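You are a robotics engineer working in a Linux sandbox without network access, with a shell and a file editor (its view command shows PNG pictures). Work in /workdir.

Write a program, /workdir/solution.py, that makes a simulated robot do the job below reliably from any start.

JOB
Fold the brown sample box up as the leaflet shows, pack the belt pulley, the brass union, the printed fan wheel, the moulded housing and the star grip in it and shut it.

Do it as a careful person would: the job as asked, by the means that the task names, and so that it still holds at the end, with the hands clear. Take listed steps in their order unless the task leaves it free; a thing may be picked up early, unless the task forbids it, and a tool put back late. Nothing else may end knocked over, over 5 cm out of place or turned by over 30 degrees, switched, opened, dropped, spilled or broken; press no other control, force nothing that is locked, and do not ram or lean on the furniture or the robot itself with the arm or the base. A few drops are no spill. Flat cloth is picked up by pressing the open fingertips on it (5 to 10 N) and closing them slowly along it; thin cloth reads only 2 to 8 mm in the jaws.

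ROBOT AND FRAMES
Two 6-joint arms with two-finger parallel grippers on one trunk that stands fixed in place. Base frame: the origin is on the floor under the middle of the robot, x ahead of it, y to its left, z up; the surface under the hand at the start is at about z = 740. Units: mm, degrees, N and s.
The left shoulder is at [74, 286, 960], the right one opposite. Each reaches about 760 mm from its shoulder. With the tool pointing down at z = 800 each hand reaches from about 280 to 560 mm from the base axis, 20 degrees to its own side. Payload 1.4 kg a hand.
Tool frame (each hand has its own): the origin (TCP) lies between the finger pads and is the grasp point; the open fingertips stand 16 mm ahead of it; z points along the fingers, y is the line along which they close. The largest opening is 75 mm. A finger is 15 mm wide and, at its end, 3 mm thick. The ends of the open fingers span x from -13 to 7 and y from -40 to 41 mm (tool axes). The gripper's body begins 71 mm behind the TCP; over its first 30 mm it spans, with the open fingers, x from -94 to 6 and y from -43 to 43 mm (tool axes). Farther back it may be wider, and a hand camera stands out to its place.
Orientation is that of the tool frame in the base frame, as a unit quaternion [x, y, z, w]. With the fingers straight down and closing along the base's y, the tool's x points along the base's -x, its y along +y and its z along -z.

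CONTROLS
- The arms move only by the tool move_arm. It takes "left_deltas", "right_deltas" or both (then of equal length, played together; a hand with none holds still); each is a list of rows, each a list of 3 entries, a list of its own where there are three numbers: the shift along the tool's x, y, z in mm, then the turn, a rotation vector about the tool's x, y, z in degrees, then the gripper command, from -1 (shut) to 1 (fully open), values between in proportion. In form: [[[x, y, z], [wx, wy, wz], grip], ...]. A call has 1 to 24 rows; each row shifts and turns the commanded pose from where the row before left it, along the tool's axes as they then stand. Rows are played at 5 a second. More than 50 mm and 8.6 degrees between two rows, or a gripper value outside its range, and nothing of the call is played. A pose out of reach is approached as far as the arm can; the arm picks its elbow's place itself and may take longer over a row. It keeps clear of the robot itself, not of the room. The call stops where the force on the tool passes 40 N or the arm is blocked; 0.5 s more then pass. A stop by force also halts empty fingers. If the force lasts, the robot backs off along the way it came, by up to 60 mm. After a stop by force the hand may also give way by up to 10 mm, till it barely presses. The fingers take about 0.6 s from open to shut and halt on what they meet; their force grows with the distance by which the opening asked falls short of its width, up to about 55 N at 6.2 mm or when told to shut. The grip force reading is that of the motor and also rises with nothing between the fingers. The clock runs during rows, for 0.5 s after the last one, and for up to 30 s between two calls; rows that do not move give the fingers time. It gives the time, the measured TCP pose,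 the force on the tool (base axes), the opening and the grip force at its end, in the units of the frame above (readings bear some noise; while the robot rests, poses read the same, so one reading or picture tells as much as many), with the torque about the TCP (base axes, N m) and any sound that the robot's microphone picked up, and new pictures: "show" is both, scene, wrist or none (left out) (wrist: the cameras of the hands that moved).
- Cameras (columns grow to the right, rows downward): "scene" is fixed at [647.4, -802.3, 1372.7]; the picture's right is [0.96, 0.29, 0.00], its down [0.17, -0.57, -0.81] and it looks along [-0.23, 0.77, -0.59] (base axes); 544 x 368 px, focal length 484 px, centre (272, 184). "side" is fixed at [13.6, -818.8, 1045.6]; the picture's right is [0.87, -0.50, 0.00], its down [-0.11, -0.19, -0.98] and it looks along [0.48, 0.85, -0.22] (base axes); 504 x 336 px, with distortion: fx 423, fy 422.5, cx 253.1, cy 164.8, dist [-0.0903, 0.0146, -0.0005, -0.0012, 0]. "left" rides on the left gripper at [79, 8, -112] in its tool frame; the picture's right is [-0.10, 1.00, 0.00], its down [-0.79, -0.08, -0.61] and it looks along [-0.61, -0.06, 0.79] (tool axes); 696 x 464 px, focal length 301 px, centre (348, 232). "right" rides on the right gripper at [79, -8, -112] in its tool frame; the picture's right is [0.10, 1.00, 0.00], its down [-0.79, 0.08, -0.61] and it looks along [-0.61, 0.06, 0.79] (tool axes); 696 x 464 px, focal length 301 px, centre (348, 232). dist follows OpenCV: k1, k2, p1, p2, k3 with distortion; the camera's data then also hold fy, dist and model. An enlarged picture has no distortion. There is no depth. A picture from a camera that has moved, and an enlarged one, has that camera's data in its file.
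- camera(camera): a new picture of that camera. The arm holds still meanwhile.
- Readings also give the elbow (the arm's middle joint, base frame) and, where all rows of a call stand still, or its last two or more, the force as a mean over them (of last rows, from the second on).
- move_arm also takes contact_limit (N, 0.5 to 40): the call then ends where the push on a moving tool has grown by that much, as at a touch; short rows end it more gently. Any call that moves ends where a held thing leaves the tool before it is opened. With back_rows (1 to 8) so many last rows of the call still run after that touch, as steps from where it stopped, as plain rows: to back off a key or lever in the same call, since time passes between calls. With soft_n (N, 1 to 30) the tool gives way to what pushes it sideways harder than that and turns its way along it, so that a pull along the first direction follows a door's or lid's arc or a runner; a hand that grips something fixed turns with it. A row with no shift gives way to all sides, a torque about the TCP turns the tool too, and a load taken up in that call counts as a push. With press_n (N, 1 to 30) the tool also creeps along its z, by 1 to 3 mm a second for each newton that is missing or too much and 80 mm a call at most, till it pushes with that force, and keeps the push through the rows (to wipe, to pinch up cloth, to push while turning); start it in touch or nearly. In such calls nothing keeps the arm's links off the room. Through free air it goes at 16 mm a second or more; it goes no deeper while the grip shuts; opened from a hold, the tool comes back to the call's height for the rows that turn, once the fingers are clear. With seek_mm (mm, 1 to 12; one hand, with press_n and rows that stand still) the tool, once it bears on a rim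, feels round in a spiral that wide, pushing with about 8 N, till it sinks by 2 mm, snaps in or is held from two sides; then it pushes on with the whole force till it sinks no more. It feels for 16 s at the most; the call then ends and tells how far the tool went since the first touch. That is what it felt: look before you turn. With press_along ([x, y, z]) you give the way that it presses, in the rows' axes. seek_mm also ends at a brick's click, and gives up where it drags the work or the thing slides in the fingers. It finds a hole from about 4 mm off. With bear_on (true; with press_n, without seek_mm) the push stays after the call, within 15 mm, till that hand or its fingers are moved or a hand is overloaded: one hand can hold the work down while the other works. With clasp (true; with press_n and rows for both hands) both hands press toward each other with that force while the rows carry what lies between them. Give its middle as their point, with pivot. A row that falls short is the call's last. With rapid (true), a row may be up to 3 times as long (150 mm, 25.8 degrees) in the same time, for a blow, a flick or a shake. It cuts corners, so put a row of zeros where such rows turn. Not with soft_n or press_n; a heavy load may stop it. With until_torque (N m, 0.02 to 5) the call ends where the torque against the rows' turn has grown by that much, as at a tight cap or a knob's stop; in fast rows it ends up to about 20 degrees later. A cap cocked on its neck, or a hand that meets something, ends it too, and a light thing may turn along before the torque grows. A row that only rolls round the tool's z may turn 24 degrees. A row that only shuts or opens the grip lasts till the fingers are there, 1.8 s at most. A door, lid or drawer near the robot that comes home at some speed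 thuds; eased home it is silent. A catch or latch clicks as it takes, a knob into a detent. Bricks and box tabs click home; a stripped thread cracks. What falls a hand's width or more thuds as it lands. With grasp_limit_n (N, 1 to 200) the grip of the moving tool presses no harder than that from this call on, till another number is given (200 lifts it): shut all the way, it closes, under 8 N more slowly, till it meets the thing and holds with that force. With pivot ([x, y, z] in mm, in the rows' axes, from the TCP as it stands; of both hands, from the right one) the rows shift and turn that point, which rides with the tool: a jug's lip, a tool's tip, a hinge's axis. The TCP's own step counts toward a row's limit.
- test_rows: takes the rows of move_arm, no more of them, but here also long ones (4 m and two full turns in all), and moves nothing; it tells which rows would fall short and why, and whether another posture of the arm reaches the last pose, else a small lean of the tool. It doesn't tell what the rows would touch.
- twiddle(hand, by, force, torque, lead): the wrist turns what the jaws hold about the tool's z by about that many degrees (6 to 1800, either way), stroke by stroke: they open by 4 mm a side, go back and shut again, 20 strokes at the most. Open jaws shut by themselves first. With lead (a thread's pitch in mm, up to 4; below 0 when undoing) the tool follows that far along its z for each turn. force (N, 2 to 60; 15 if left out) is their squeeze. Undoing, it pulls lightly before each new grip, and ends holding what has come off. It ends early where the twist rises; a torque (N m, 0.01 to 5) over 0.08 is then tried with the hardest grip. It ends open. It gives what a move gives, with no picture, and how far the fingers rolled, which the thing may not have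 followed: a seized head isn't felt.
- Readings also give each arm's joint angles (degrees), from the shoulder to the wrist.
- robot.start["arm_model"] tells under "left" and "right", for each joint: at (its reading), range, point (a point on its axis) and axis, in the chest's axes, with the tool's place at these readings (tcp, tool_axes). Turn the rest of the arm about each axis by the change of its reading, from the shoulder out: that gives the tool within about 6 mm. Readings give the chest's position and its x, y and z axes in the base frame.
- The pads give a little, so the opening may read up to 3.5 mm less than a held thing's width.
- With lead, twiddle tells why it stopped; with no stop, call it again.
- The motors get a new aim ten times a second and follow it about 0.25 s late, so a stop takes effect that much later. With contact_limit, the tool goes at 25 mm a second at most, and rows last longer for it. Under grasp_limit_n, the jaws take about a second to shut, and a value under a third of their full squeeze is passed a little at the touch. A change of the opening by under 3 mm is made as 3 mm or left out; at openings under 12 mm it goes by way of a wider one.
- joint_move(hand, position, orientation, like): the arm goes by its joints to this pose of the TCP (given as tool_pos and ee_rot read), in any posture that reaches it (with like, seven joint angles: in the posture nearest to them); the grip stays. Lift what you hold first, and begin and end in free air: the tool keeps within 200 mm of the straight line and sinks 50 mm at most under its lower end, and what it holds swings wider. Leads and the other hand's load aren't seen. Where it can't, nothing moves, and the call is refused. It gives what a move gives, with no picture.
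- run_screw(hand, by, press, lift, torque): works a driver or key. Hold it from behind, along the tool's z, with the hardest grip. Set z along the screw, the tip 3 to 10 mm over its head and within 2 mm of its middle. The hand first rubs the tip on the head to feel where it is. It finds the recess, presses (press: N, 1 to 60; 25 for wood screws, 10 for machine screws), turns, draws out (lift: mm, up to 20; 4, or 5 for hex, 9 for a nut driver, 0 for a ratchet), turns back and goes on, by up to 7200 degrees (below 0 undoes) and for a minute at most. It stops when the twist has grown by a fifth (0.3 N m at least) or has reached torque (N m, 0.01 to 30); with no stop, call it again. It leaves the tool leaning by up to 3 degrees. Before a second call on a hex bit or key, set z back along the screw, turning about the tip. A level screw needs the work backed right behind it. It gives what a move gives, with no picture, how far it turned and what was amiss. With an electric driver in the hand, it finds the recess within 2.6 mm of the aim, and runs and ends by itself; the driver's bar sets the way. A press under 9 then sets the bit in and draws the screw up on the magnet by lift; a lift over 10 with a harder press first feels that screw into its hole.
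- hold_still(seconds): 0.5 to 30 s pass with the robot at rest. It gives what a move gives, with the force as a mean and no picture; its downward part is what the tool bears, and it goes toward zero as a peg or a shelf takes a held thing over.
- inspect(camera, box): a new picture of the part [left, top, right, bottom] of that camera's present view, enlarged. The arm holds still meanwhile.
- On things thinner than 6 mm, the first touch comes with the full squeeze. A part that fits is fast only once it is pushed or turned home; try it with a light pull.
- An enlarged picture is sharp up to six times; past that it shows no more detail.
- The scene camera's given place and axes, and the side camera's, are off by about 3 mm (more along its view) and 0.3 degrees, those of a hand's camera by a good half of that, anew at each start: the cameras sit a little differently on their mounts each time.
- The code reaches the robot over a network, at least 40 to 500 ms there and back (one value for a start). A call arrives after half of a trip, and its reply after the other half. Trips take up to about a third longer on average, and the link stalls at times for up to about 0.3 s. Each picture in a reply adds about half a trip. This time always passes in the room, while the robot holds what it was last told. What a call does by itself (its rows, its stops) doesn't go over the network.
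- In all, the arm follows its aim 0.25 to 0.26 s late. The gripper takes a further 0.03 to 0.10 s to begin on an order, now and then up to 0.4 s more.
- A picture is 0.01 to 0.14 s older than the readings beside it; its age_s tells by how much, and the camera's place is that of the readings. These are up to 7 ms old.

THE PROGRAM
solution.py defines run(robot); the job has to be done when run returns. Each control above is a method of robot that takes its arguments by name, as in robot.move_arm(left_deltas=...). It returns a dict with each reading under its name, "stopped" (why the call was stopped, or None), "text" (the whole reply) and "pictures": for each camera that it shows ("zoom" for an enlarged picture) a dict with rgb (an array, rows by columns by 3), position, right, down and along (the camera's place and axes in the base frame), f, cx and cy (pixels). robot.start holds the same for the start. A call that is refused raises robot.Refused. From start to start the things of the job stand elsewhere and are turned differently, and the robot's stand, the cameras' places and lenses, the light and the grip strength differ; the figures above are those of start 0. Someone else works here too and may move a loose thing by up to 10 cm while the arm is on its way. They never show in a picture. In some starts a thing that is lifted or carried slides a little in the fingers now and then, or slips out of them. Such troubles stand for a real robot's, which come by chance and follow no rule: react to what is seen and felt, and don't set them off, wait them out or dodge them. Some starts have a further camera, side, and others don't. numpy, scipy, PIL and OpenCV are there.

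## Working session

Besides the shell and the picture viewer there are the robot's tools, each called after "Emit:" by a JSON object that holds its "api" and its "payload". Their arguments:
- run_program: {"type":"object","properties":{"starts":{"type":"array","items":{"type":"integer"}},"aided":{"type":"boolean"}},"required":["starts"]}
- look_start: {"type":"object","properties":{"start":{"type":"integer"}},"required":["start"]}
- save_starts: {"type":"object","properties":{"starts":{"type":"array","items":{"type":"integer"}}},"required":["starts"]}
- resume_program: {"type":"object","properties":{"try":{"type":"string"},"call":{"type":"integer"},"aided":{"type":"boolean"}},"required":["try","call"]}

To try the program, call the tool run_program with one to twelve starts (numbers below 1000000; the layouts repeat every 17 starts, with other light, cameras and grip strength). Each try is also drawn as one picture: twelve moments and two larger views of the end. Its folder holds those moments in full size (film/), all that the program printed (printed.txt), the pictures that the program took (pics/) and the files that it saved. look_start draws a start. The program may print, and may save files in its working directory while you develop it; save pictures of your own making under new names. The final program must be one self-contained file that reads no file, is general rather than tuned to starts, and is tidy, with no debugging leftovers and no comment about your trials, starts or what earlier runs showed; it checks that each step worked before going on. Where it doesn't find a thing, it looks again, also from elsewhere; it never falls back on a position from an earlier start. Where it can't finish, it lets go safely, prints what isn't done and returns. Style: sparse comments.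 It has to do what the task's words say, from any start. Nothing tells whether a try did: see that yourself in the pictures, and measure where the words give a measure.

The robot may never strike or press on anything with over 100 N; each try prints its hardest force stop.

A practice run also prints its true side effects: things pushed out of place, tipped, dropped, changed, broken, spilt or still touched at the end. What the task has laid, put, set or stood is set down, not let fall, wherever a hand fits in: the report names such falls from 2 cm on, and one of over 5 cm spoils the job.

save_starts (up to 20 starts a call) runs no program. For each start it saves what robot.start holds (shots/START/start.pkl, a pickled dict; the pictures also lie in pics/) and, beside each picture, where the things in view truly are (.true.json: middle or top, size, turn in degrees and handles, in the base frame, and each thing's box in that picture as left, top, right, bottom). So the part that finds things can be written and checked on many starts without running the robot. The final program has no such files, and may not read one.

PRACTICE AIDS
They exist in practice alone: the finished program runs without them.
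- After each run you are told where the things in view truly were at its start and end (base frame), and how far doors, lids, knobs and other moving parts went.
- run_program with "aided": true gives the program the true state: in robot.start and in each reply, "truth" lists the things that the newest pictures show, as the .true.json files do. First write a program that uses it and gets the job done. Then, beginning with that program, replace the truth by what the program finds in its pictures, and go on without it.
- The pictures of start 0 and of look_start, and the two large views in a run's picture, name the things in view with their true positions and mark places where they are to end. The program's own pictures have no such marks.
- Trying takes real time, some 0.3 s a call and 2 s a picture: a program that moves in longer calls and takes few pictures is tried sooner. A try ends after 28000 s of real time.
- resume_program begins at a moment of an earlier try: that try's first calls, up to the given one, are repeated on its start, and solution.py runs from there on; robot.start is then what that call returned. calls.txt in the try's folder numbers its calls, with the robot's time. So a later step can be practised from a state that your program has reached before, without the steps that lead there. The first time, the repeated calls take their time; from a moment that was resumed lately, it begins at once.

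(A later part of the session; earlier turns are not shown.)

```bash
cd /workdir && sed -n 272,437p src/f_job.py
```

```text
            return Way(pose(None, Z * max(0, 2 - at(M, TIP)[2])) @ M, 0, push, pt, **more)
        hold = self.hold(o, 0, -s * 15, (0, s * 1.5, -16))
        self.arrive({o: hold[0], k: tip_at(inward(k, 55), [0, s * 150, 40])})
        start = self.world.angle(name)
        self.go({o: hold[1:], k: [tip_at(inward(k, 55), [0, s * 144, 10], speed=10), tip_at(inward(k, 55), [0, s * 144, 2], push=-Z, speed=6)]})
        self.go({k: under(start, force=0, speed=5).but(push=-Z)}, rest=1)
        rep(self, 'under', k, names=[name], zoom=([0, s * 130, 10], 90))  #D
        self.go({k: [under(a, speed=6) for a in np.linspace(start + 4, 60, 5)]})
        rep(self, 'a60', k, names=[name])  #D
        self.go({k: [under(a, force=3.5, speed=8) for a in np.linspace(75, top, 7)]}, rest=2)
        rep(self, f'a{top}', k, names=[name], zoom=([0, s * 70, 10], 150))  #D
        folded_over = at(self.here(k).M, TIP)[2] > 20
        self.go({k: [under(a, force=0, speed=15) for a in (130, 110, 90, 70)] + [under(70, 5, 0).shifted(Z * 50)]})
        self.go({o: self.let_up(o)})
        self.world.loosen(3, 2)
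        self.world.expect(name, 72 if folded_over else start, 4 if folded_over else 15)
        rep(self, 'rest', names=[name])  #D
        check(folded_over, 'the finger missed the wall')

    def tip_by_wall(self, k, name, hold, top=34, u=20, rake=15):
        """Lifts the box by a side wall till the flap that the other hand holds down keeps a bend."""
        o, wall = OTHER[k], f'{k} side'
        axis, point = CREASES[name]

        def grip(angle=0, width=0, out=0, force=0, **more):
            F = self.flap(wall, self.world.angle(wall))
            M = hand(at(F, [22 + out, 0, 0]) + X * u, X * sin(rake) - F[:3, 0] * cos(rake), -X)
            D = about(axis, -angle, point)
            lever = at(D @ M, TIP) - point
            lift = np.cross(lever, axis)
            return Way(D @ M, width, lift * force * 260 / (lift @ lift), **more)
        self.arrive({o: hold[0], k: grip(0, 40, 50)})
        self.go({o: hold[1:], k: [grip(0, 40, speed=12), grip(0, 40)]})
        self.go({k: grip()}, rest=2)
        self.holds_card(k)
        self.go({k: [grip(a * top, force=1, speed=8) for a in (.35, .7, 1)]})
        rep(self, 'top', k, names=[name, wall], zoom=([0, 0, 50], 330))  #D
        self.holds_card(k)
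        self.go({k: grip(.55 * top, speed=8)})
        self.go({o: self.let_up(o)})
        self.go({k: [grip(0, speed=8), grip(0), grip(0, 40), grip(0, 40), grip(0, 40, 55)]})
        self.world.loosen(4, 2)
        self.world.expect(name, .55 * (top - 12), 4)
        rep(self, 'set', names=[name, wall])  #D

    def raise_side(self, k):
        name = f'{k} side'
        if self.world.angle(name) < 15 and k == 'left':
            self.tip_by_edge('right')
        elif self.world.angle(name) < 15:
            self.tip_by_wall('left', name, self.hold(k, 20, -116))
        self.sweep_side(k)

    def turn_ear(self, k, end):
        name = f'{k} {end} ear'
        first, top, rest = (30, 114, 58) if end == 'front' else (0, 138, 73)

        def grip(angle, width=0, out=0, **more):
            F = self.flap(name, angle)
            up = F[:3, 1] * np.sign(F[2, 1])
            return Way(hand(at(F, [42, 0, 0]) + up * (out - 4), -up, -F[:3, 0]), width, **more)
        self.travel({k: grip(first, 60, 50)})
        self.go({k: [grip(first, 60, speed=12), grip(first)]}, rest=1)
        rep(self, f'{end} ear', k, names=[name, f'{k} side'])  #D
        self.go({k: [grip(a, speed=14) for a in np.linspace(first, top, 6)[1:]]}, rest=1)
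        rep(self, 'top', k, names=[name, f'{k} side'], zoom=([0, SIGN[k] * 70, 20], 200))  #D
        self.holds_card(k)
        self.go({k: [grip(a, speed=15) for a in np.linspace(top, rest, 4)[1:]] + [grip(rest, 24), grip(rest, 24), grip(rest, 24, 50)]})
        self.world.expect(name, rest, 5)
        rep(self, 'rest', names=[name, f'{k} side'])  #D

    def fold_ears(self, k):
        o, s = OTHER[k], SIGN[k]
        hold = self.hold(o, -20, -s * 25, (0, 0, -10), 60)
        self.arrive({o: hold[0], k: tip_at(inward(k, 75), [-10, s * 120, 90], 75)})
        self.go({o: hold[1:]})
        for end in ('front', 'back'):
            if (k, end) not in self.done:
                self.turn_ear(k, end)
                self.done.add((k, end))
        self.go({o: self.let_up(o, 70)})

    def roll_front(self):
        """Raises the front wall against the ears, rolls the inner wall over them and presses its tabs into the floor."""
        k, o = 'left', 'right'
        if self.world.angle('front') < 12:
            self.tip_by_wall(k, 'front', self.hold(o, -106, -22, (1, 0, -15), R=facing(lean(50, 68), -Y)), 50, 5, -14)
        R = facing(lean(-90, 81), Y)

        def rear(u, z, push=(0, 0), width=0, **more):
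            """The finger on the box's side, with its tip at u, z."""
            return tip_at(R, A([u, 50, z]), width, [push[0], 0, push[1]], A([0, width / 2 * np.sign(R[0, 1]), 16]), **more)

        def edge(a, force=1.8, gap=0, **more):
            push = A([cos(8), sin(8)]) * force / sin(a + 8)
            return rear(-73.5 - gap - 98 * cos(a), 98 * sin(a) - np.interp(a, [40, 90], [12, 22]), push, **more)

        def over(b):
            n = A([cos(b), -sin(b)])
            u, z = A([-69, 46.9]) + 33 * A([sin(b), cos(b)]) - 2 * n
            return rear(u, z, 6 * n + [.8, 0], max(0, min(u + 80, b)), speed=6)

        def hook(a, force=0, clear=0, **more):
            width = np.interp(a, [40, 70], [75, 30])
            return tip_at(R, A([-69.5 - clear - 95 * cos(a), np.interp(a, [30, 70], [20, 45]), 95 * sin(a) - 9]), width, A([cos(15), 0, sin(15)]) * force / sin(a + 15),
                          A([0, -width / 2 * np.sign(R[0, 1]), 16]), **more)

        def side(angle, width=0, out=0, push=(0, 0, 0), **more):
            F = self.flap('right side', angle)
            return Way(hand(at(F, [14 + out, 0, 0]) + X * 18, -F[:3, 0], -X), width, push, **more)
        lean_out = self.world.angle('right side')
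        hold = [side(lean_out, 30, 60), side(lean_out, 30, speed=12), side(lean_out), side(lean_out), side(lean_out, push=[-1, 0, -12])]
        self.arrive({o: hold[0], k: rear(-85, 110, width=75)})
        start = self.world.angle('front')
        self.go({o: hold[1:], k: [hook(start, 0, 7).shifted(Z * 30)]})
        rep(self, 'held', o, names=['front', 'right side', 'right front ear'])  #D
        self.holds_card(o)
        self.go({k: hook(start, 0, 7, speed=12)})
        self.go({k: [hook(start, 1.5, speed=5)] + [hook(a, 1.9, speed=8) for a in np.linspace(start + 8, 82, 6)]})
        rep(self, 'hooked', k, names=['front', 'top'])  #D
        self.go({k: [hook(60, speed=15), hook(40, speed=15), hook(40, 0, 5).shifted(Z * 25), edge(40, 0, 8).shifted(Z * 25)]}, rest=1)
        rep(self, 'let go', k, names=['front', 'top'])  #D
        self.go({k: [edge(40, 0, 8, speed=12), edge(40, 1, speed=5)] + [edge(a, speed=8) for a in np.linspace(50, 90, 5)]})
        self.go({o: side(90, push=[-1, 0, -12], speed=8)})
        names = ['front', 'top', 'inner', 'left front ear', 'left side', 'right front ear', 'right side']  #D
        rep(self, 'up', k, names=names)  #D
        for b in (30, 60, 90):
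            self.go({k: [over(b - 15), over(b)]})
            rep(self, f'b{b}', k, names=names, zoom=([-60, 0, 40], 220))  #D
        self.go({k: [rear(-38, 38, [.5, -7], 40, speed=5), rear(-39, 28, [0, -6], 34, speed=5)]})
        rep(self, 'z28', k, names=names, zoom=([-60, 0, 40], 220))  #D
        self.go({k: rear(-41, 14, [0, -4], 30, speed=5)})
        rep(self, 'z14', k, names=names, zoom=([-60, 0, 40], 220))  #D
        self.hands.limit = 16
        wall = tip_at(R, A([-65.6, 50, 14]), push=-3 * Z)
        self.go({k: [rear(-71 + w, 14, [0, -2], w, speed=3) for w in (20, 10)] + [wall]}, rest=4)
        rep(self, 'shut', k, names=names, zoom=([-60, 0, 40], 220))  #D
        self.holds_card(k)
        self.go({o: [side(90), side(90, 30), side(90, 30), side(90, 30, 60)]})
        clicks, spot = self.hands.clicks, at(self.here(k).M, TIP) * [1, 0, 0] + [0, -45, 50]
        for u in (0, 3, -3):
            press = [tip_at(inward(o, 50), spot + [u, 0, up], 0, -Z * f, speed=v) for up, f, v in ((14, 0, 20), (0, 0, 6), (0, 8, 6), (0, 21, 6))]
            self.go({o: press}, rest=2)
            rep(self, 'seat', o, names=names)  #D
            self.go({o: [press[1], press[0].but(speed=6)]})
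            if self.hands.clicks > clicks:
                break
        self.hands.limit = 200
        self.go({k: [wall.but(width=36, push=np.zeros(3)).shifted(Z * z) for z in (0, 0, 0, 60)], o: press[0].shifted([0, -40, 30])})
        rep(self, 'free', o, names=names)  #D
        for name, angle in (('front', 89.6), ('top', 85), ('inner', 94)):
            self.world.expect(name, angle, 1.5)
        for name in ('left side', 'right side', 'left front ear', 'right front ear'):
            self.world.expect(name, 89.3, .7)
        self.world.loosen(6, 4)
        check(self.hands.clicks > clicks, 'the tabs did not click home')

    def overlook(self, *hands, u=0):
        self.world.loosen(4, 2)
        self.arrive({k: tip_at(facing(lean(-90 * SIGN[k], 78), [-1, .6 * SIGN[k], 0]), [u + 25, 105 * SIGN[k], 100], 75)
                     for k in hands or SIGN})

    def clasp(self, k, width=0, out=0, push=(0, 0, 0), **more):
        """A grip on the double front wall, the hand leaning out to its side."""
        R = facing(lean(-90 * SIGN[k], 48), Y * SIGN[k])
        return tip_at(R, A([-65.6, 54 * SIGN[k], 28 + out]), width, push, **more)
```

```bash
cd /workdir && cat src/a_geom.py src/b_model.py
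```

```text
"""Folds the mailer box, packs the five parts and shuts the lid."""
import re

import cv2
import numpy as np
from scipy.spatial.distance import cdist
from scipy.spatial.transform import Rotation

A = np.array
SIGN = {'left': 1, 'right': -1}
OTHER = {'left': 'right', 'right': 'left'}
X, Y, Z = np.eye(3)
TABLE = 740


class Failed(Exception):
    pass


def check(condition, trouble):
    if not condition:
        raise Failed(trouble)


def pose(R=None, p=(0, 0, 0)):
    M = np.eye(4)
    if R is not None:
        M[:3, :3] = R
    M[:3, 3] = p
    return M


def unit(v):
    return A(v, float) / np.linalg.norm(v)


def rot(axis, deg):
    x, y, z = unit(axis)
    K = A([[0, -z, y], [z, 0, -x], [-y, x, 0]])
    return np.eye(3) + sin(deg) * K + (1 - cos(deg)) * K @ K


def sin(deg):
    return np.sin(np.radians(deg))


def cos(deg):
    return np.cos(np.radians(deg))


def inv(M):
    return pose(M[:3, :3].T, -M[:3, :3].T @ M[:3, 3])


def at(M, P):
    return A(P, float) @ M[:3, :3].T + M[:3, 3]


def turn_of(M):
    return Rotation.from_matrix(M[:3, :3]).as_rotvec(degrees=True)


def twist(d):
    return pose(Rotation.from_rotvec(d[3:6], degrees=True).as_matrix(), d[:3])


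def about(axis, deg, p):
    R = rot(axis, deg)
    return pose(R, p - R @ A(p, float))


def blend(M0, M1, t, pt):
    R = M0[:3, :3] @ Rotation.from_rotvec(turn_of(inv(M0) @ M1) * t, degrees=True).as_matrix()
    return pose(R, at(M0, pt) * (1 - t) + at(M1, pt) * t - R @ pt)


def apart(M0, M1):
    return np.linalg.norm(M1[:3, 3] - M0[:3, 3])


def lean(azimuth, dip):
    return A([cos(azimuth) * cos(dip), sin(azimuth) * cos(dip), -sin(dip)])


TIP = A([0, 0, 16.])


def hand(p, z, x, pt=TIP):
    """Tool pose with its point pt at p, the fingers along z and the camera toward x."""
    z = unit(z)
    x = unit(x - z * np.dot(x, z))
    R = np.stack([x, np.cross(z, x), z], 1)
    return pose(R, p - R @ A(pt, float))


def finger_points(width=0):
    """Points on the long edges of both fingers."""
    z = np.arange(16, -56, -1.)
    back, thick = (np.interp(-z, [-16, -13, 12, 32, 52], v) for v in ([-4, -9, -33, -52, -98], [2, 2.5, 6, 14, 22]))
    front = np.interp(-z, [-16, -13], [3, 5])
    return np.vstack([np.c_[x, s * (width / 2 + y), z] for x in (back, front) for y in (0 * z, thick) for s in (1, -1)])


HULL = A([(x, y, z) for x in np.linspace(-94, 6, 8) for y in np.linspace(-43, 43, 7) for z in (-68, -86)]
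         + [(30 * cos(a) - 44, 30 * sin(a), z) for a in range(0, 360, 30) for z in range(-100, -200, -15)]
         + [(x, y, z) for x in (70, 96) for y in (-18, 0, 18) for z in (-135, -109)]
         + [(x, 0, -122) for x in range(-10, 80, 15)]
         + [(x, y, z) for x, z in ((-52, -32), (-75, -42), (-98, -52), (5, -40)) for y in (-16, 16)])


# ---------------------------------------------------------------- arm

STIFF = np.radians([80, 80, 80, 10, 10, 10])
LIMITS = A([[-145, -86, 19, -87.5, 2.5, -117.5], [170, 116, 173, 87.5, 177.5, 117.5]])
FRICTION = A([.1, .35, .22, .22, .26, .2])
FLEX = A([0, .034, .067, .45, .7, 0])
MASSES = [(0, [0, 0, 0]), (1.4, [0, 0, 132]), (1, [-50, 0, 125]), (.45, [0, 0, 50]), (.4, [0, 0, 20]), (.75, [3, 0, 70])]


def chain(k, q):
    s = SIGN[k]
    axes = [-s * Z, Y, Y, Y, -s * X, -s * Z]
    steps = [(60, 300 * s, 960), (20, 0, 0), (0, 0, 264), (-60, 0, 245), (0, 0, 74), (0, 0, 0)]
    M, joints = np.eye(4), []
    for axis, step, a in zip(axes, steps, q - A([0, 0, 0, 0, 90, 0])):
        M = M @ pose(rot(axis, a), step)
        joints.append((M[:3, :3] @ axis, M))
    return joints, M @ pose(None, (44, 0, 166.3))


def fk(k, q):
    return chain(k, q)[1]


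def ik(k, M):
    """Joint angles and the reach to spare."""
    s = SIGN[k]
    z, x = M[:3, 2], M[:3, 0]
    W = at(M, [-44, 0, -166.3]) - [60, 300 * s, 960]
    az = np.arctan2(W[1], W[0])
    r = A([np.cos(az), np.sin(az), 0])
    pitch = np.arctan2(z @ r, z[2]) % (2 * np.pi)
    side = np.arcsin(np.clip(z @ np.cross(Z, r), -1, 1))
    a, b = np.hypot(W[0], W[1]) - 20 - 74 * np.sin(pitch), W[2] - 74 * np.cos(pitch)
    d = np.hypot(a, b)
    e = np.arccos(np.clip((d * d - 264 ** 2 - 252.2 ** 2) / (2 * 264 * 252.2), -1, 1))
    q2 = np.arctan2(a, b) - np.arctan2(252.2 * np.sin(e), 264 + 252.2 * np.cos(e))
    x0 = r * np.cos(pitch) - Z * np.sin(pitch)
    roll = np.arctan2(np.cross(x0, x) @ z, x0 @ x)
    q = np.degrees([-s * az, q2, e, pitch - q2 - e, s * side, -s * roll])
    return q + [0, 0, 13.76, -13.76, 90, 0], 516.2 - d


def room(k, M):
    """How far a pose lies inside the arm's limits, roughly in degrees."""
    q, spare = ik(k, M)
    return min(spare / 2, 88 - abs(q[3]), q[4] - 2, 178 - q[4], 118 - abs(q[5]))


def gap(left, right):
    """The distance between the two grippers and wrists."""
    points = []
    for k, M in zip(SIGN, (left, right)):
        wrist = chain(k, ik(k, M)[0])[0][3][1]
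        points.append(np.vstack([at(M, HULL), at(wrist, [[-65, 0, 75], [-5, 0, 30], [0, 0, -3]])]))
    radius = np.r_[np.full(len(HULL), 4), 38, 48, 52]
    return (cdist(*points) - radius - radius[:, None]).min()


def sag(k, q):
    joints = chain(k, q)[0]
    loads = [(m, at(M, c)) for (m, c), (_, M) in zip(MASSES, joints)]
    torque = [sum(m * (p - M[:3, 3]) for m, p in loads[i:]) @ np.cross(axis, Z) * .00981
              for i, (axis, M) in enumerate(joints)]
    return FLEX * torque


# ---------------------------------------------------------------- box
# Box frame: x from the front wall to the lid, y to the left, origin under the middle of the floor.

def mirrored(half):
    return half + [(u, -v) for u, v in half[::-1]]


def panels():
    """name: (parent, outline when flat); the outline's closing edge is the crease."""
    P = {'floor': (None, mirrored([(-69, 91.3), (69, 91.3)])),
         'front': ('floor', mirrored([(-69, 92.7), (-114.5, 92.7)])),
         'top': ('front', mirrored([(-114.5, 88.8), (-121.3, 88.8)])),
         'inner': ('top', mirrored([(-121.3, 89.1), (-163.9, 85.7), (-163.9, 67.5), (-166.9, 65.5),
                                    (-166.9, 34), (-163.9, 32)])),
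         'back': ('floor', mirrored([(69, 92.4), (114.5, 92.4)])),
         'lid': ('back', mirrored([(114.5, 87.5), (242, 87.5)])),
         'tuck': ('lid', mirrored([(242, 82.9), (280.4, 71.4)]))}
    half = {'side': ('floor', [(-66.3, 91.3), (-66.3, 136.9), (66.3, 136.9), (66.3, 91.3)]),
            'front ear': ('side', [(-66.3, 94.4), (-124.3, 94.4), (-124.3, 124.9), (-104, 134.9), (-66.3, 134.9)]),
            'back ear': ('side', [(66.3, 94.4), (119.3, 94.4), (119.3, 124.8), (100, 134.9), (66.3, 134.9)]),
            'wing': ('lid', [(121.3, 86), (123, 94.5), (127.5, 101.5), (135, 108.7), (147, 116.8), (162, 124.4),
                             (223, 124.4), (237.3, 86)])}
    for k, s in SIGN.items():
        for name, (parent, points) in half.items():
            P[f'{k} {name}'] = (f'{k} side' if parent == 'side' else parent, [(u, s * v) for u, v in points])
    return {n: (parent, A([(u, v, HALF_CARD) for u, v in points])) for n, (parent, points) in P.items()}


HALF_CARD = 1.4
PANELS = panels()
FLAPS = list(PANELS)[1:]
CREASES = {}
for _name in FLAPS:
    _rim = PANELS[_name][1]
    _axis = unit(_rim[-1] - _rim[0])
    CREASES[_name] = (_axis * np.sign(np.cross(_axis, _rim.mean(0) - _rim[0])[2]), _rim[0])


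def folded(angles):
    """Each panel's move away from its flat place."""
    F = {'floor': np.eye(4)}
    for n in FLAPS:
        F[n] = F[PANELS[n][0]] @ about(CREASES[n][0], angles[n], CREASES[n][1])
    return F


def flap_frame(name, angles):
    """Origin in the middle of the crease, x toward the free edge, z the way it folds."""
    axis, rim = CREASES[name][0], PANELS[name][1]
    return folded(angles)[name] @ pose(np.stack([np.cross(Z, axis), -axis, Z], 1), (rim[0] + rim[-1]) / 2)


def rim_points():
    rows = []
    for i, name in enumerate(FLAPS):
        rim = PANELS[name][1]
        spin = np.sign(np.cross(rim, np.roll(rim, -1, 0))[:, 2].sum())
        for j, (a, b) in enumerate(zip(rim, np.roll(rim, -1, 0))):
            crease = j == len(rim) - 1
            shared = any(PANELS[c][0] == name and abs(np.cross(CREASES[c][0], [a, b] - CREASES[c][1])).max() < 2
                         for c in FLAPS)
            length = np.linalg.norm(b - a)
            if length > 8 and not shared:
                d = (b - a) / length
                rows += [(a + d * t, d, spin * np.cross(d, Z), i, crease)
                         for t in np.linspace(2.5, length - 2.5, max(2, int(length / 4)))]
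    return [A(column) for column in zip(*rows)]


RIM, RIM_ALONG, RIM_OUT, RIM_FLAP, RIM_CREASE = rim_points()
```

```bash
cd /workdir && cat src/c_see.py; dev/b ZOOM=False
```

```text
# ---------------------------------------------------------------- seeing

def tints(pic, blur=.6):
    """The picture with its colour cast taken out, and where it shows card (1) or the green table (-1)."""
    rgb = cv2.GaussianBlur(pic['rgb'].astype(np.float32), (0, 0), blur)
    green = rgb[..., 1] - rgb[..., ::2].mean(2) > .11 * (rgb.mean(2) + 10)
    if green.sum() > 3000:
        gain = A([136, 180, 165]) / np.median(rgb[green], 0)
        rgb *= gain / gain.mean()
    r, g, b = (rgb / (rgb.mean(2, keepdims=True) + 10)).transpose(2, 0, 1)
    card, table = (r - g > .06) & (r - b > .22), (r - g < -.1) & (2 * g - r - b > .15) & (rgb[..., 1] > 42)
    return rgb, np.ascontiguousarray(card - table.astype(np.float32))


def project(pic, P):
    return P[..., :2] / np.maximum(P[..., 2:], 5) * pic['f'] + [pic['cx'] - .5, pic['cy'] - .5]


def sample(image, m):
    m = m.astype(np.float32)
    return cv2.remap(image, m[..., 0], m[..., 1], cv2.INTER_LINEAR, borderValue=np.nan)


def fingertip(pic, guess):
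    """The pixel where a finger's outline has narrowed to 8 px."""
    u, v = np.round(guess).astype(int)
    patch = pic['rgb'][v - 16:v + 16, u - 20:u + 21].mean(2)
    lo, hi = np.percentile(patch, [4, 70])
    dark = cv2.resize(patch, None, fx=4, fy=4) < (lo + hi) / 2
    width = dark.sum(1) / 4
    i = np.argmax(width >= 8)
    if hi < 2 * lo + 20 or width[:8].any() or not 0 < i < 110:
        return None
    rows = np.arange(i - 4, i + 5)
    column = np.nonzero(dark[rows])[1].mean()
    row = np.polyval(np.polyfit(width[rows], rows, 1), 8)
    return A([u - 20, v - 16]) + (A([column, row]) - 1.5) / 4


def agrees(votes):
    return votes[0].sum() > 15 + 3 * votes[1].sum()


class View:
    """One hand camera picture with the joint angles at which it was taken."""

    def __init__(self, k, pic, tool, q, width):
        self.k, self.pic, self.q = k, pic, q
        self.mount = inv(tool) @ hand(pic['position'], pic['along'], pic['right'], (0, 0, 0))
        self.rgb, self.kind = tints(pic)
        self.red = self.rgb[..., 0] - self.rgb[..., 1]
        points = finger_points(width + .1)
        for s in (1, -1):
            outline = project(pic, at(inv(self.mount), points[(points[:, 1] * s > 0) & (points[:, 2] < 8)]))
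            cv2.fillConvexPoly(self.kind, cv2.convexHull(np.round(outline).astype(np.int32)), 0)

    def silhouette(self, C, F, scale=1):
        h, w = self.kind.shape
        mask = np.zeros((h // scale, w // scale), np.uint8)
        for name, (_, rim) in PANELS.items():
            P = at(C @ F[name], rim)
            if P[:, 2].max() > 20:
                m = (project(self.pic, P) + .5) / scale - .5
                cv2.fillPoly(mask, [np.round(np.clip(m, -2e4, 2e4) * 8).astype(np.int32)], 1, shift=3)
        return mask


class World:
    """Kalman filter over both arms' errors (base, joints, camera mount), the box's pose and its creases."""
    ARM = {'left': 0, 'right': 18}
    BOX = 36
    FLAP = {name: 42 + i for i, name in enumerate(FLAPS)}

    def __init__(self, table):
        arm = [8, 5, 1.5, .2, .4, .01, .8, .5, .6, 2.5, 2.5, 2.5, 1.2, 1.2, 3, .15, .15, .15]
        self.x = np.zeros(42 + len(FLAPS))
        for k, i in self.ARM.items():
            self.x[i:i + 9] = [-2, 0, -.4, .17 * SIGN[k], -.95, 0, 0, .5, -.25]
        self.x[self.BOX + 2] = table
        self.P = np.diag(A(arm * 2 + [30, 30, .3, .01, .01, 10] + [.05] * len(FLAPS)) ** 2)
        self.last = {}
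        self.play = dict.fromkeys(FLAPS, 0)

    def base(self, k, x):
        origin = pose(None, (60, 300 * SIGN[k], 960))
        return origin @ twist(x[self.ARM[k]:]) @ inv(origin)

    def tool(self, k, q, x=None):
        x = self.x if x is None else x
        i = self.ARM[k]
        return self.base(k, x) @ fk(k, q + x[i + 6:i + 12])

    def joints(self, k, M):
        i = self.ARM[k]
        q = ik(k, inv(self.base(k, self.x)) @ M)[0] - self.x[i + 6:i + 12]
        return q - sag(k, q)

    def camera(self, view, x=None):
        x = self.x if x is None else x
        return self.tool(view.k, view.q, x) @ view.mount @ twist(x[self.ARM[view.k] + 12:])

    def box(self, x=None):
        b = (self.x if x is None else x)[self.BOX:]
        return pose(rot(Z, b[5]) @ rot(Y, b[4]) @ rot(X, b[3]), b[:3])

    def angles(self, x=None):
        return dict(zip(FLAPS, (self.x if x is None else x)[42:]))

    def angle(self, name):
        return self.x[self.FLAP[name]]

    def reset(self, i, value, spread):
        self.x[i] = value
        self.P[i], self.P[:, i] = 0, 0
        self.P[i, i] = spread ** 2

    def expect(self, name, value, spread):
        self.reset(self.FLAP[name], value, spread)
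        self.play[name] = 1.5 * spread

    def place(self, B):
        self.x[self.BOX:self.BOX + 2] = B[:2, 3]
        self.x[self.BOX + 5] = np.degrees(np.arctan2(B[1, 0], B[0, 0]))

    def loosen(self, mm, deg):
        for j, spread in ((0, mm), (1, mm), (5, deg)):
            self.P[self.BOX + j, self.BOX + j] += spread ** 2

    def fit_mount(self, view):
        s, i = SIGN[view.k], self.ARM[view.k] + 12
        for mark in ([5, -38.9 * s, 14], [5.05, 39.4 * s, 14]):
            def pixel(d):
                return project(view.pic, at(inv(view.mount @ twist(d)), mark))
            d = self.x[i:i + 6]
            seen = fingertip(view.pic, pixel(d))
            if seen is not None:
                H = np.zeros((2, len(self.x)))
                H[:, i:i + 6] = A([pixel(d + e * .01) - pixel(d) for e in np.eye(6)]).T / .01
                S, miss = H @ self.P @ H.T + np.eye(2) * .3, seen - pixel(d)
                if miss @ np.linalg.solve(S, miss) < 14:
                    K = self.P @ H.T @ np.linalg.inv(S)
                    self.x, self.P = self.x + K @ miss, self.P - K @ H @ self.P

    def outline(self, view, x):
        """Points on the box's outline: pixels, outward normals, and how they move with x and with camera play."""
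        def seen_from(y):
            return inv(self.camera(view, y)) @ self.box(y)
        C, F = seen_from(x), folded(self.angles(x))
        M = A([C @ F[n] for n in FLAPS])[RIM_FLAP]
        R = M[:, :3, :3]
        P, along, out = (np.einsum('nij,nj->ni', R, v) for v in (RIM, RIM_ALONG, RIM_OUT))
        P += M[:, :3, 3]
        across = np.cross(P, along)
        across /= np.linalg.norm(across, axis=1)[:, None]
        across *= np.sign((across * out).sum(1))[:, None]
        rise = abs((across * R[:, :, 2]).sum(1))
        P += across * (HALF_CARD * np.where(RIM_CREASE, 1, rise * np.where((P * out).sum(1) < 0, .2, 1)))[:, None]
        m = project(view.pic, P)
        normal = across[:, :2] / np.linalg.norm(across[:, :2], axis=1)[:, None]
        mask = view.silhouette(C, F).astype(np.float32)
        px = view.pic['f'] / np.maximum(P[:, 2], 5)
        beyond = sample(mask, m[:, None] + normal[:, None] * (A([2, 4])[None] + .6 * px[:, None])[..., None])
        keep = (P[:, 2] > 25) & (beyond.sum(1) == 0)
        P, m, normal, px, flap = P[keep], m[keep], normal[keep], px[keep], RIM_FLAP[keep]
        grad = np.c_[normal, -(normal * P[:, :2]).sum(1) / P[:, 2]] * px[:, None]
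        play = np.c_[grad, np.radians(np.cross(P, grad))]
        J = np.zeros((len(P), len(x)))
        for j in [*range(self.ARM[view.k], self.ARM[view.k] + 18), *range(self.BOX, self.BOX + 6)]:
            D = seen_from(x + np.eye(len(x))[j] * .01) @ inv(C)
            J[:, j] = play @ np.r_[D[:3, 3], turn_of(D)] / .01
        for i, name in enumerate(FLAPS):
            rows = flap == i
            while name != 'floor':
                axis, point = (C @ F[name])[:3, :3] @ CREASES[name][0], at(C @ F[name], CREASES[name][1])
                J[rows, self.FLAP[name]] = play[rows] @ np.r_[np.radians(np.cross(point, axis)), axis]
                name = PANELS[name][0]
        return m, normal, px, np.c_[J, play], flap

    @staticmethod
    def edges(view, m, normal, reach):
        """How far along each normal the picture turns from card to table."""
        ts = np.arange(-reach.max() - 3, reach.max() + 3.1, .5)
        S = m[:, None] + normal[:, None] * ts[None, :, None]
        kind, red = sample(view.kind, S), sample(view.red, S)
        fall = np.nan_to_num(red[:, 4:-8] - red[:, 8:-4])
        far = abs(ts[6:-6]) / reach[:, None]
        score = np.where((kind[:, :-12] > .4) & (kind[:, 12:] < -.4) & (far <= 1), fall * (1 - .3 * far), 0)
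        k = score.argmax(1)
        window = red[np.arange(len(k))[:, None], k[:, None] + np.arange(13)]
        share = np.clip((window - window[:, -1:]) / (window[:, :1] - window[:, -1:] + 1e-6), 0, 1)
        return np.nan_to_num(ts[k] + .5 * (share.sum(1) - .5)), score.max(1) > 4

    def fit(self, view, spread, start):
        """Fits the outline. Gives the state, its covariance, and for each flap the points for and against."""
        n = len(self.x)
        prior = np.zeros((n + 6, n + 6))
        prior[:n, :n], prior[n:, n:] = spread, np.diag(A([.3, .3, .3, .05, .05, .05]) ** 2)
        know, d, P = np.linalg.inv(prior), np.r_[start, np.zeros(6)], prior
        for shrink in (1, .6, .35, .2, .1, .05, 0, 0):
            m, normal, px, J, flap = self.outline(view, self.x + d[:n])
            if len(m) < 10:
                return self.x, self.P, np.zeros((2, len(FLAPS)), int)
            m += normal * (J[:, n:] @ d[n:])[:, None]
            reach = np.clip(3 * np.sqrt((J @ (shrink ** 2 * prior + (shrink < 1) * P) * J).sum(1)), 3, 45)
            off, found = self.edges(view, m, normal, reach)
            noise, step = .4 + (.45 * px) ** 2, np.zeros(n + 6)
            for soft in (reach / 2, reach / 4, reach / 6):
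                miss = off - J @ step
                w = found / noise / (1 + (miss / np.maximum(soft, .5 + .15 * px)) ** 2) ** 2
                P = np.linalg.inv(know + J.T @ (J * w[:, None]))
                step = P @ (J.T @ (w * off) - know @ d)
            d += step
        good = found & (abs(off - J @ step) < .8 + .4 * px)
        inside, outside = (sample(view.kind, (m + normal * (J @ step + s * (1.5 + px))[:, None])[None])[0] for s in (-1, 1))
        bad = (inside < -.6) | (outside > .6)
        votes = A([np.bincount(flap[rows], minlength=len(FLAPS)) for rows in (good, bad & ~good)])
        return self.x + d[:n], (P + P.T)[:n, :n] / 2, votes

    def update(self, view):
        """Takes a picture in, looking farther afield if it disagrees. Gives each flap's points for and against."""
        i, n = self.ARM[view.k] + 6, len(self.x)
        moved = np.minimum(abs(view.q - self.last.get(view.k, view.q)), 60)
        self.P[range(i, i + 6), range(i, i + 6)] += A([.03, .03, .03, .08, .08, .08]) ** 2 * moved / 30
        self.last[view.k] = view.q
        loose = np.zeros(n)
        loose[self.BOX:] = [8, 8, 0, 0, 0, 3] + [self.play[name] for name in FLAPS]
        chance, best = np.random.default_rng(0), None
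        for attempt in range(7):
            spread = self.P + np.diag(loose ** 2) * min(attempt, 2) ** 2 / 2
            x, P, votes = self.fit(view, spread, chance.normal(0, 1.2 * loose) * (attempt > 2))
            score = votes[0].sum() - votes[1].sum() - 6 * (attempt > 0)
            if best is None or score > best[0]:
                best = score, x, P, votes
            if best[3][1].sum() < 3 + .05 * best[3][0].sum():
                break
        _, x, P, votes = best
        if agrees(votes):
            self.x, self.P = x, P
        return votes


def camera_pose(pic):
    return hand(pic['position'], pic['along'], pic['right'], (0, 0, 0))


def search_box(shots, angles, guess, mm, deg):
    """The box's pose near the guess that best covers the card in the (picture, camera pose) pairs."""
    F, P = folded(angles), []
    for name, (_, rim) in PANELS.items():
        grid = np.mgrid[-170:290:17, -136:140:17].reshape(2, -1).T.astype(float)
        inside = [p for p in grid if cv2.pointPolygonTest(rim[:, :2].astype(np.float32), tuple(p), False) > 0]
        P += [at(F[name], [*p, HALF_CARD]) for p in inside]
    maps = [(tints(pic, .8)[1], pic, inv(C)) for pic, C in shots]
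    for count in (13, 4, 4):
        shifts = np.stack(np.meshgrid(*[np.linspace(-mm, mm, 2 * count + 1)] * 2, [0]), -1).reshape(-1, 1, 3)
        best = -np.inf, guess
        for turn in np.linspace(-deg, deg, count + 1 + count % 2):
            B = guess @ pose(rot(Z, turn))
            Q = at(B, P) + shifts
            score = sum(np.nan_to_num(sample(kind, project(pic, at(C, Q)))).mean(1) for kind, pic, C in maps)
            best = max(best, (score.max(), pose(None, shifts[score.argmax(), 0]) @ B), key=lambda pair: pair[0])
        guess, mm, deg = best[1], 1.5 * mm / count, 2.5 * deg / count
    return guess


def footprint(pic, C, pixels, heights):
    """The outline that a thing showing these pixels can have at both heights."""
    rays = np.c_[(pixels + .5 - [pic['cx'], pic['cy']]) / pic['f'], np.ones(len(pixels))] @ C[:3, :3].T
    if rays[:, 2].max() > -.3:
        return None
    cuts = [cv2.convexHull((C[:2, 3] + rays[:, :2] * (z - C[2, 3]) / rays[:, 2:]).astype(np.float32)) for z in heights]
    area, shared = cv2.intersectConvexConvex(*cuts)
    return shared[:, 0] if area > 250 else None


def find_parts(pic, C, table, hidden=None):
    """Outlines, in the base frame, of the small things that stand free on the table."""
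    other = tints(pic, .8)[1] > -1
    if hidden is not None:
        other &= ~hidden
    other = cv2.morphologyEx(other.astype(np.uint8), cv2.MORPH_OPEN, np.ones((3, 3), np.uint8))
    outlines = []
    for contour in cv2.findContours(other, cv2.RETR_EXTERNAL, cv2.CHAIN_APPROX_SIMPLE)[0]:
        pixels = contour[:, 0]
        if pixels.min() > 1 and (pixels.max(0) < A(other.shape[::-1]) - 2).all():
            outline = footprint(pic, C, pixels, (table + 2, table + 16))
            if outline is not None and 14 < min(cv2.minAreaRect(outline)[1]) and max(cv2.minAreaRect(outline)[1]) < 56:
                outlines.append(outline)
    return outlines
```

```bash
cd /workdir && sed -n 437,465p src/f_job.py
```

```text
        return tip_at(R, A([-65.6, 54 * SIGN[k], 28 + out]), width, push, **more)

    def take_hold(self, k, others={}):
        self.travel({k: self.clasp(k, 40, 42), **others})
        self.go({k: [self.clasp(k, 40, speed=15), self.clasp(k), self.clasp(k), self.clasp(k, push=(0, 0, -10))]})
        self.holds_card(k)

    def let_go(self, k):
        self.go({k: [self.clasp(k), self.clasp(k, 36), self.clasp(k, 36), self.clasp(k, 36, 45)]})

    def squeeze_ear(self, k):
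        """Folds a back ear flat against its side wall, so that it springs back to square."""
        s, name = SIGN[k], f'{k} back ear'

        def jaws(u, inner, outer=99, z=24, drag=0, **more):
            return tip_at(inward(k, 90), [u + 5, s * (inner + outer) / 2, z], outer - inner, (-drag, 0, 0), **more)
        self.travel({k: jaws(98, 55, z=65)})
        self.go({k: [jaws(98, 55, speed=15), jaws(66, 55, drag=.5, speed=8), jaws(42, 56, 96, drag=1, speed=8),
                     jaws(32, 66, 93, drag=1, speed=5), jaws(30, 82.7, 92.7, drag=.5)]}, rest=2)
        rep(self, 'ear flat', k, names=[name], zoom=([50, s * 70, 20], 160))  #D
        self.go({k: [jaws(32, 66, 95), jaws(45, 55, speed=10), jaws(76, 55, speed=10), jaws(76, 55, z=70)]})
        self.world.expect(name, 90, 2)
        rep(self, 'ear rest', k, names=[name])  #D

    def square_ears(self):
        k, o = 'right', 'left'

        def beside(k):
            return {k: tip_at(inward(k, 80), [30, 125 * SIGN[k], 95], 75)}
```

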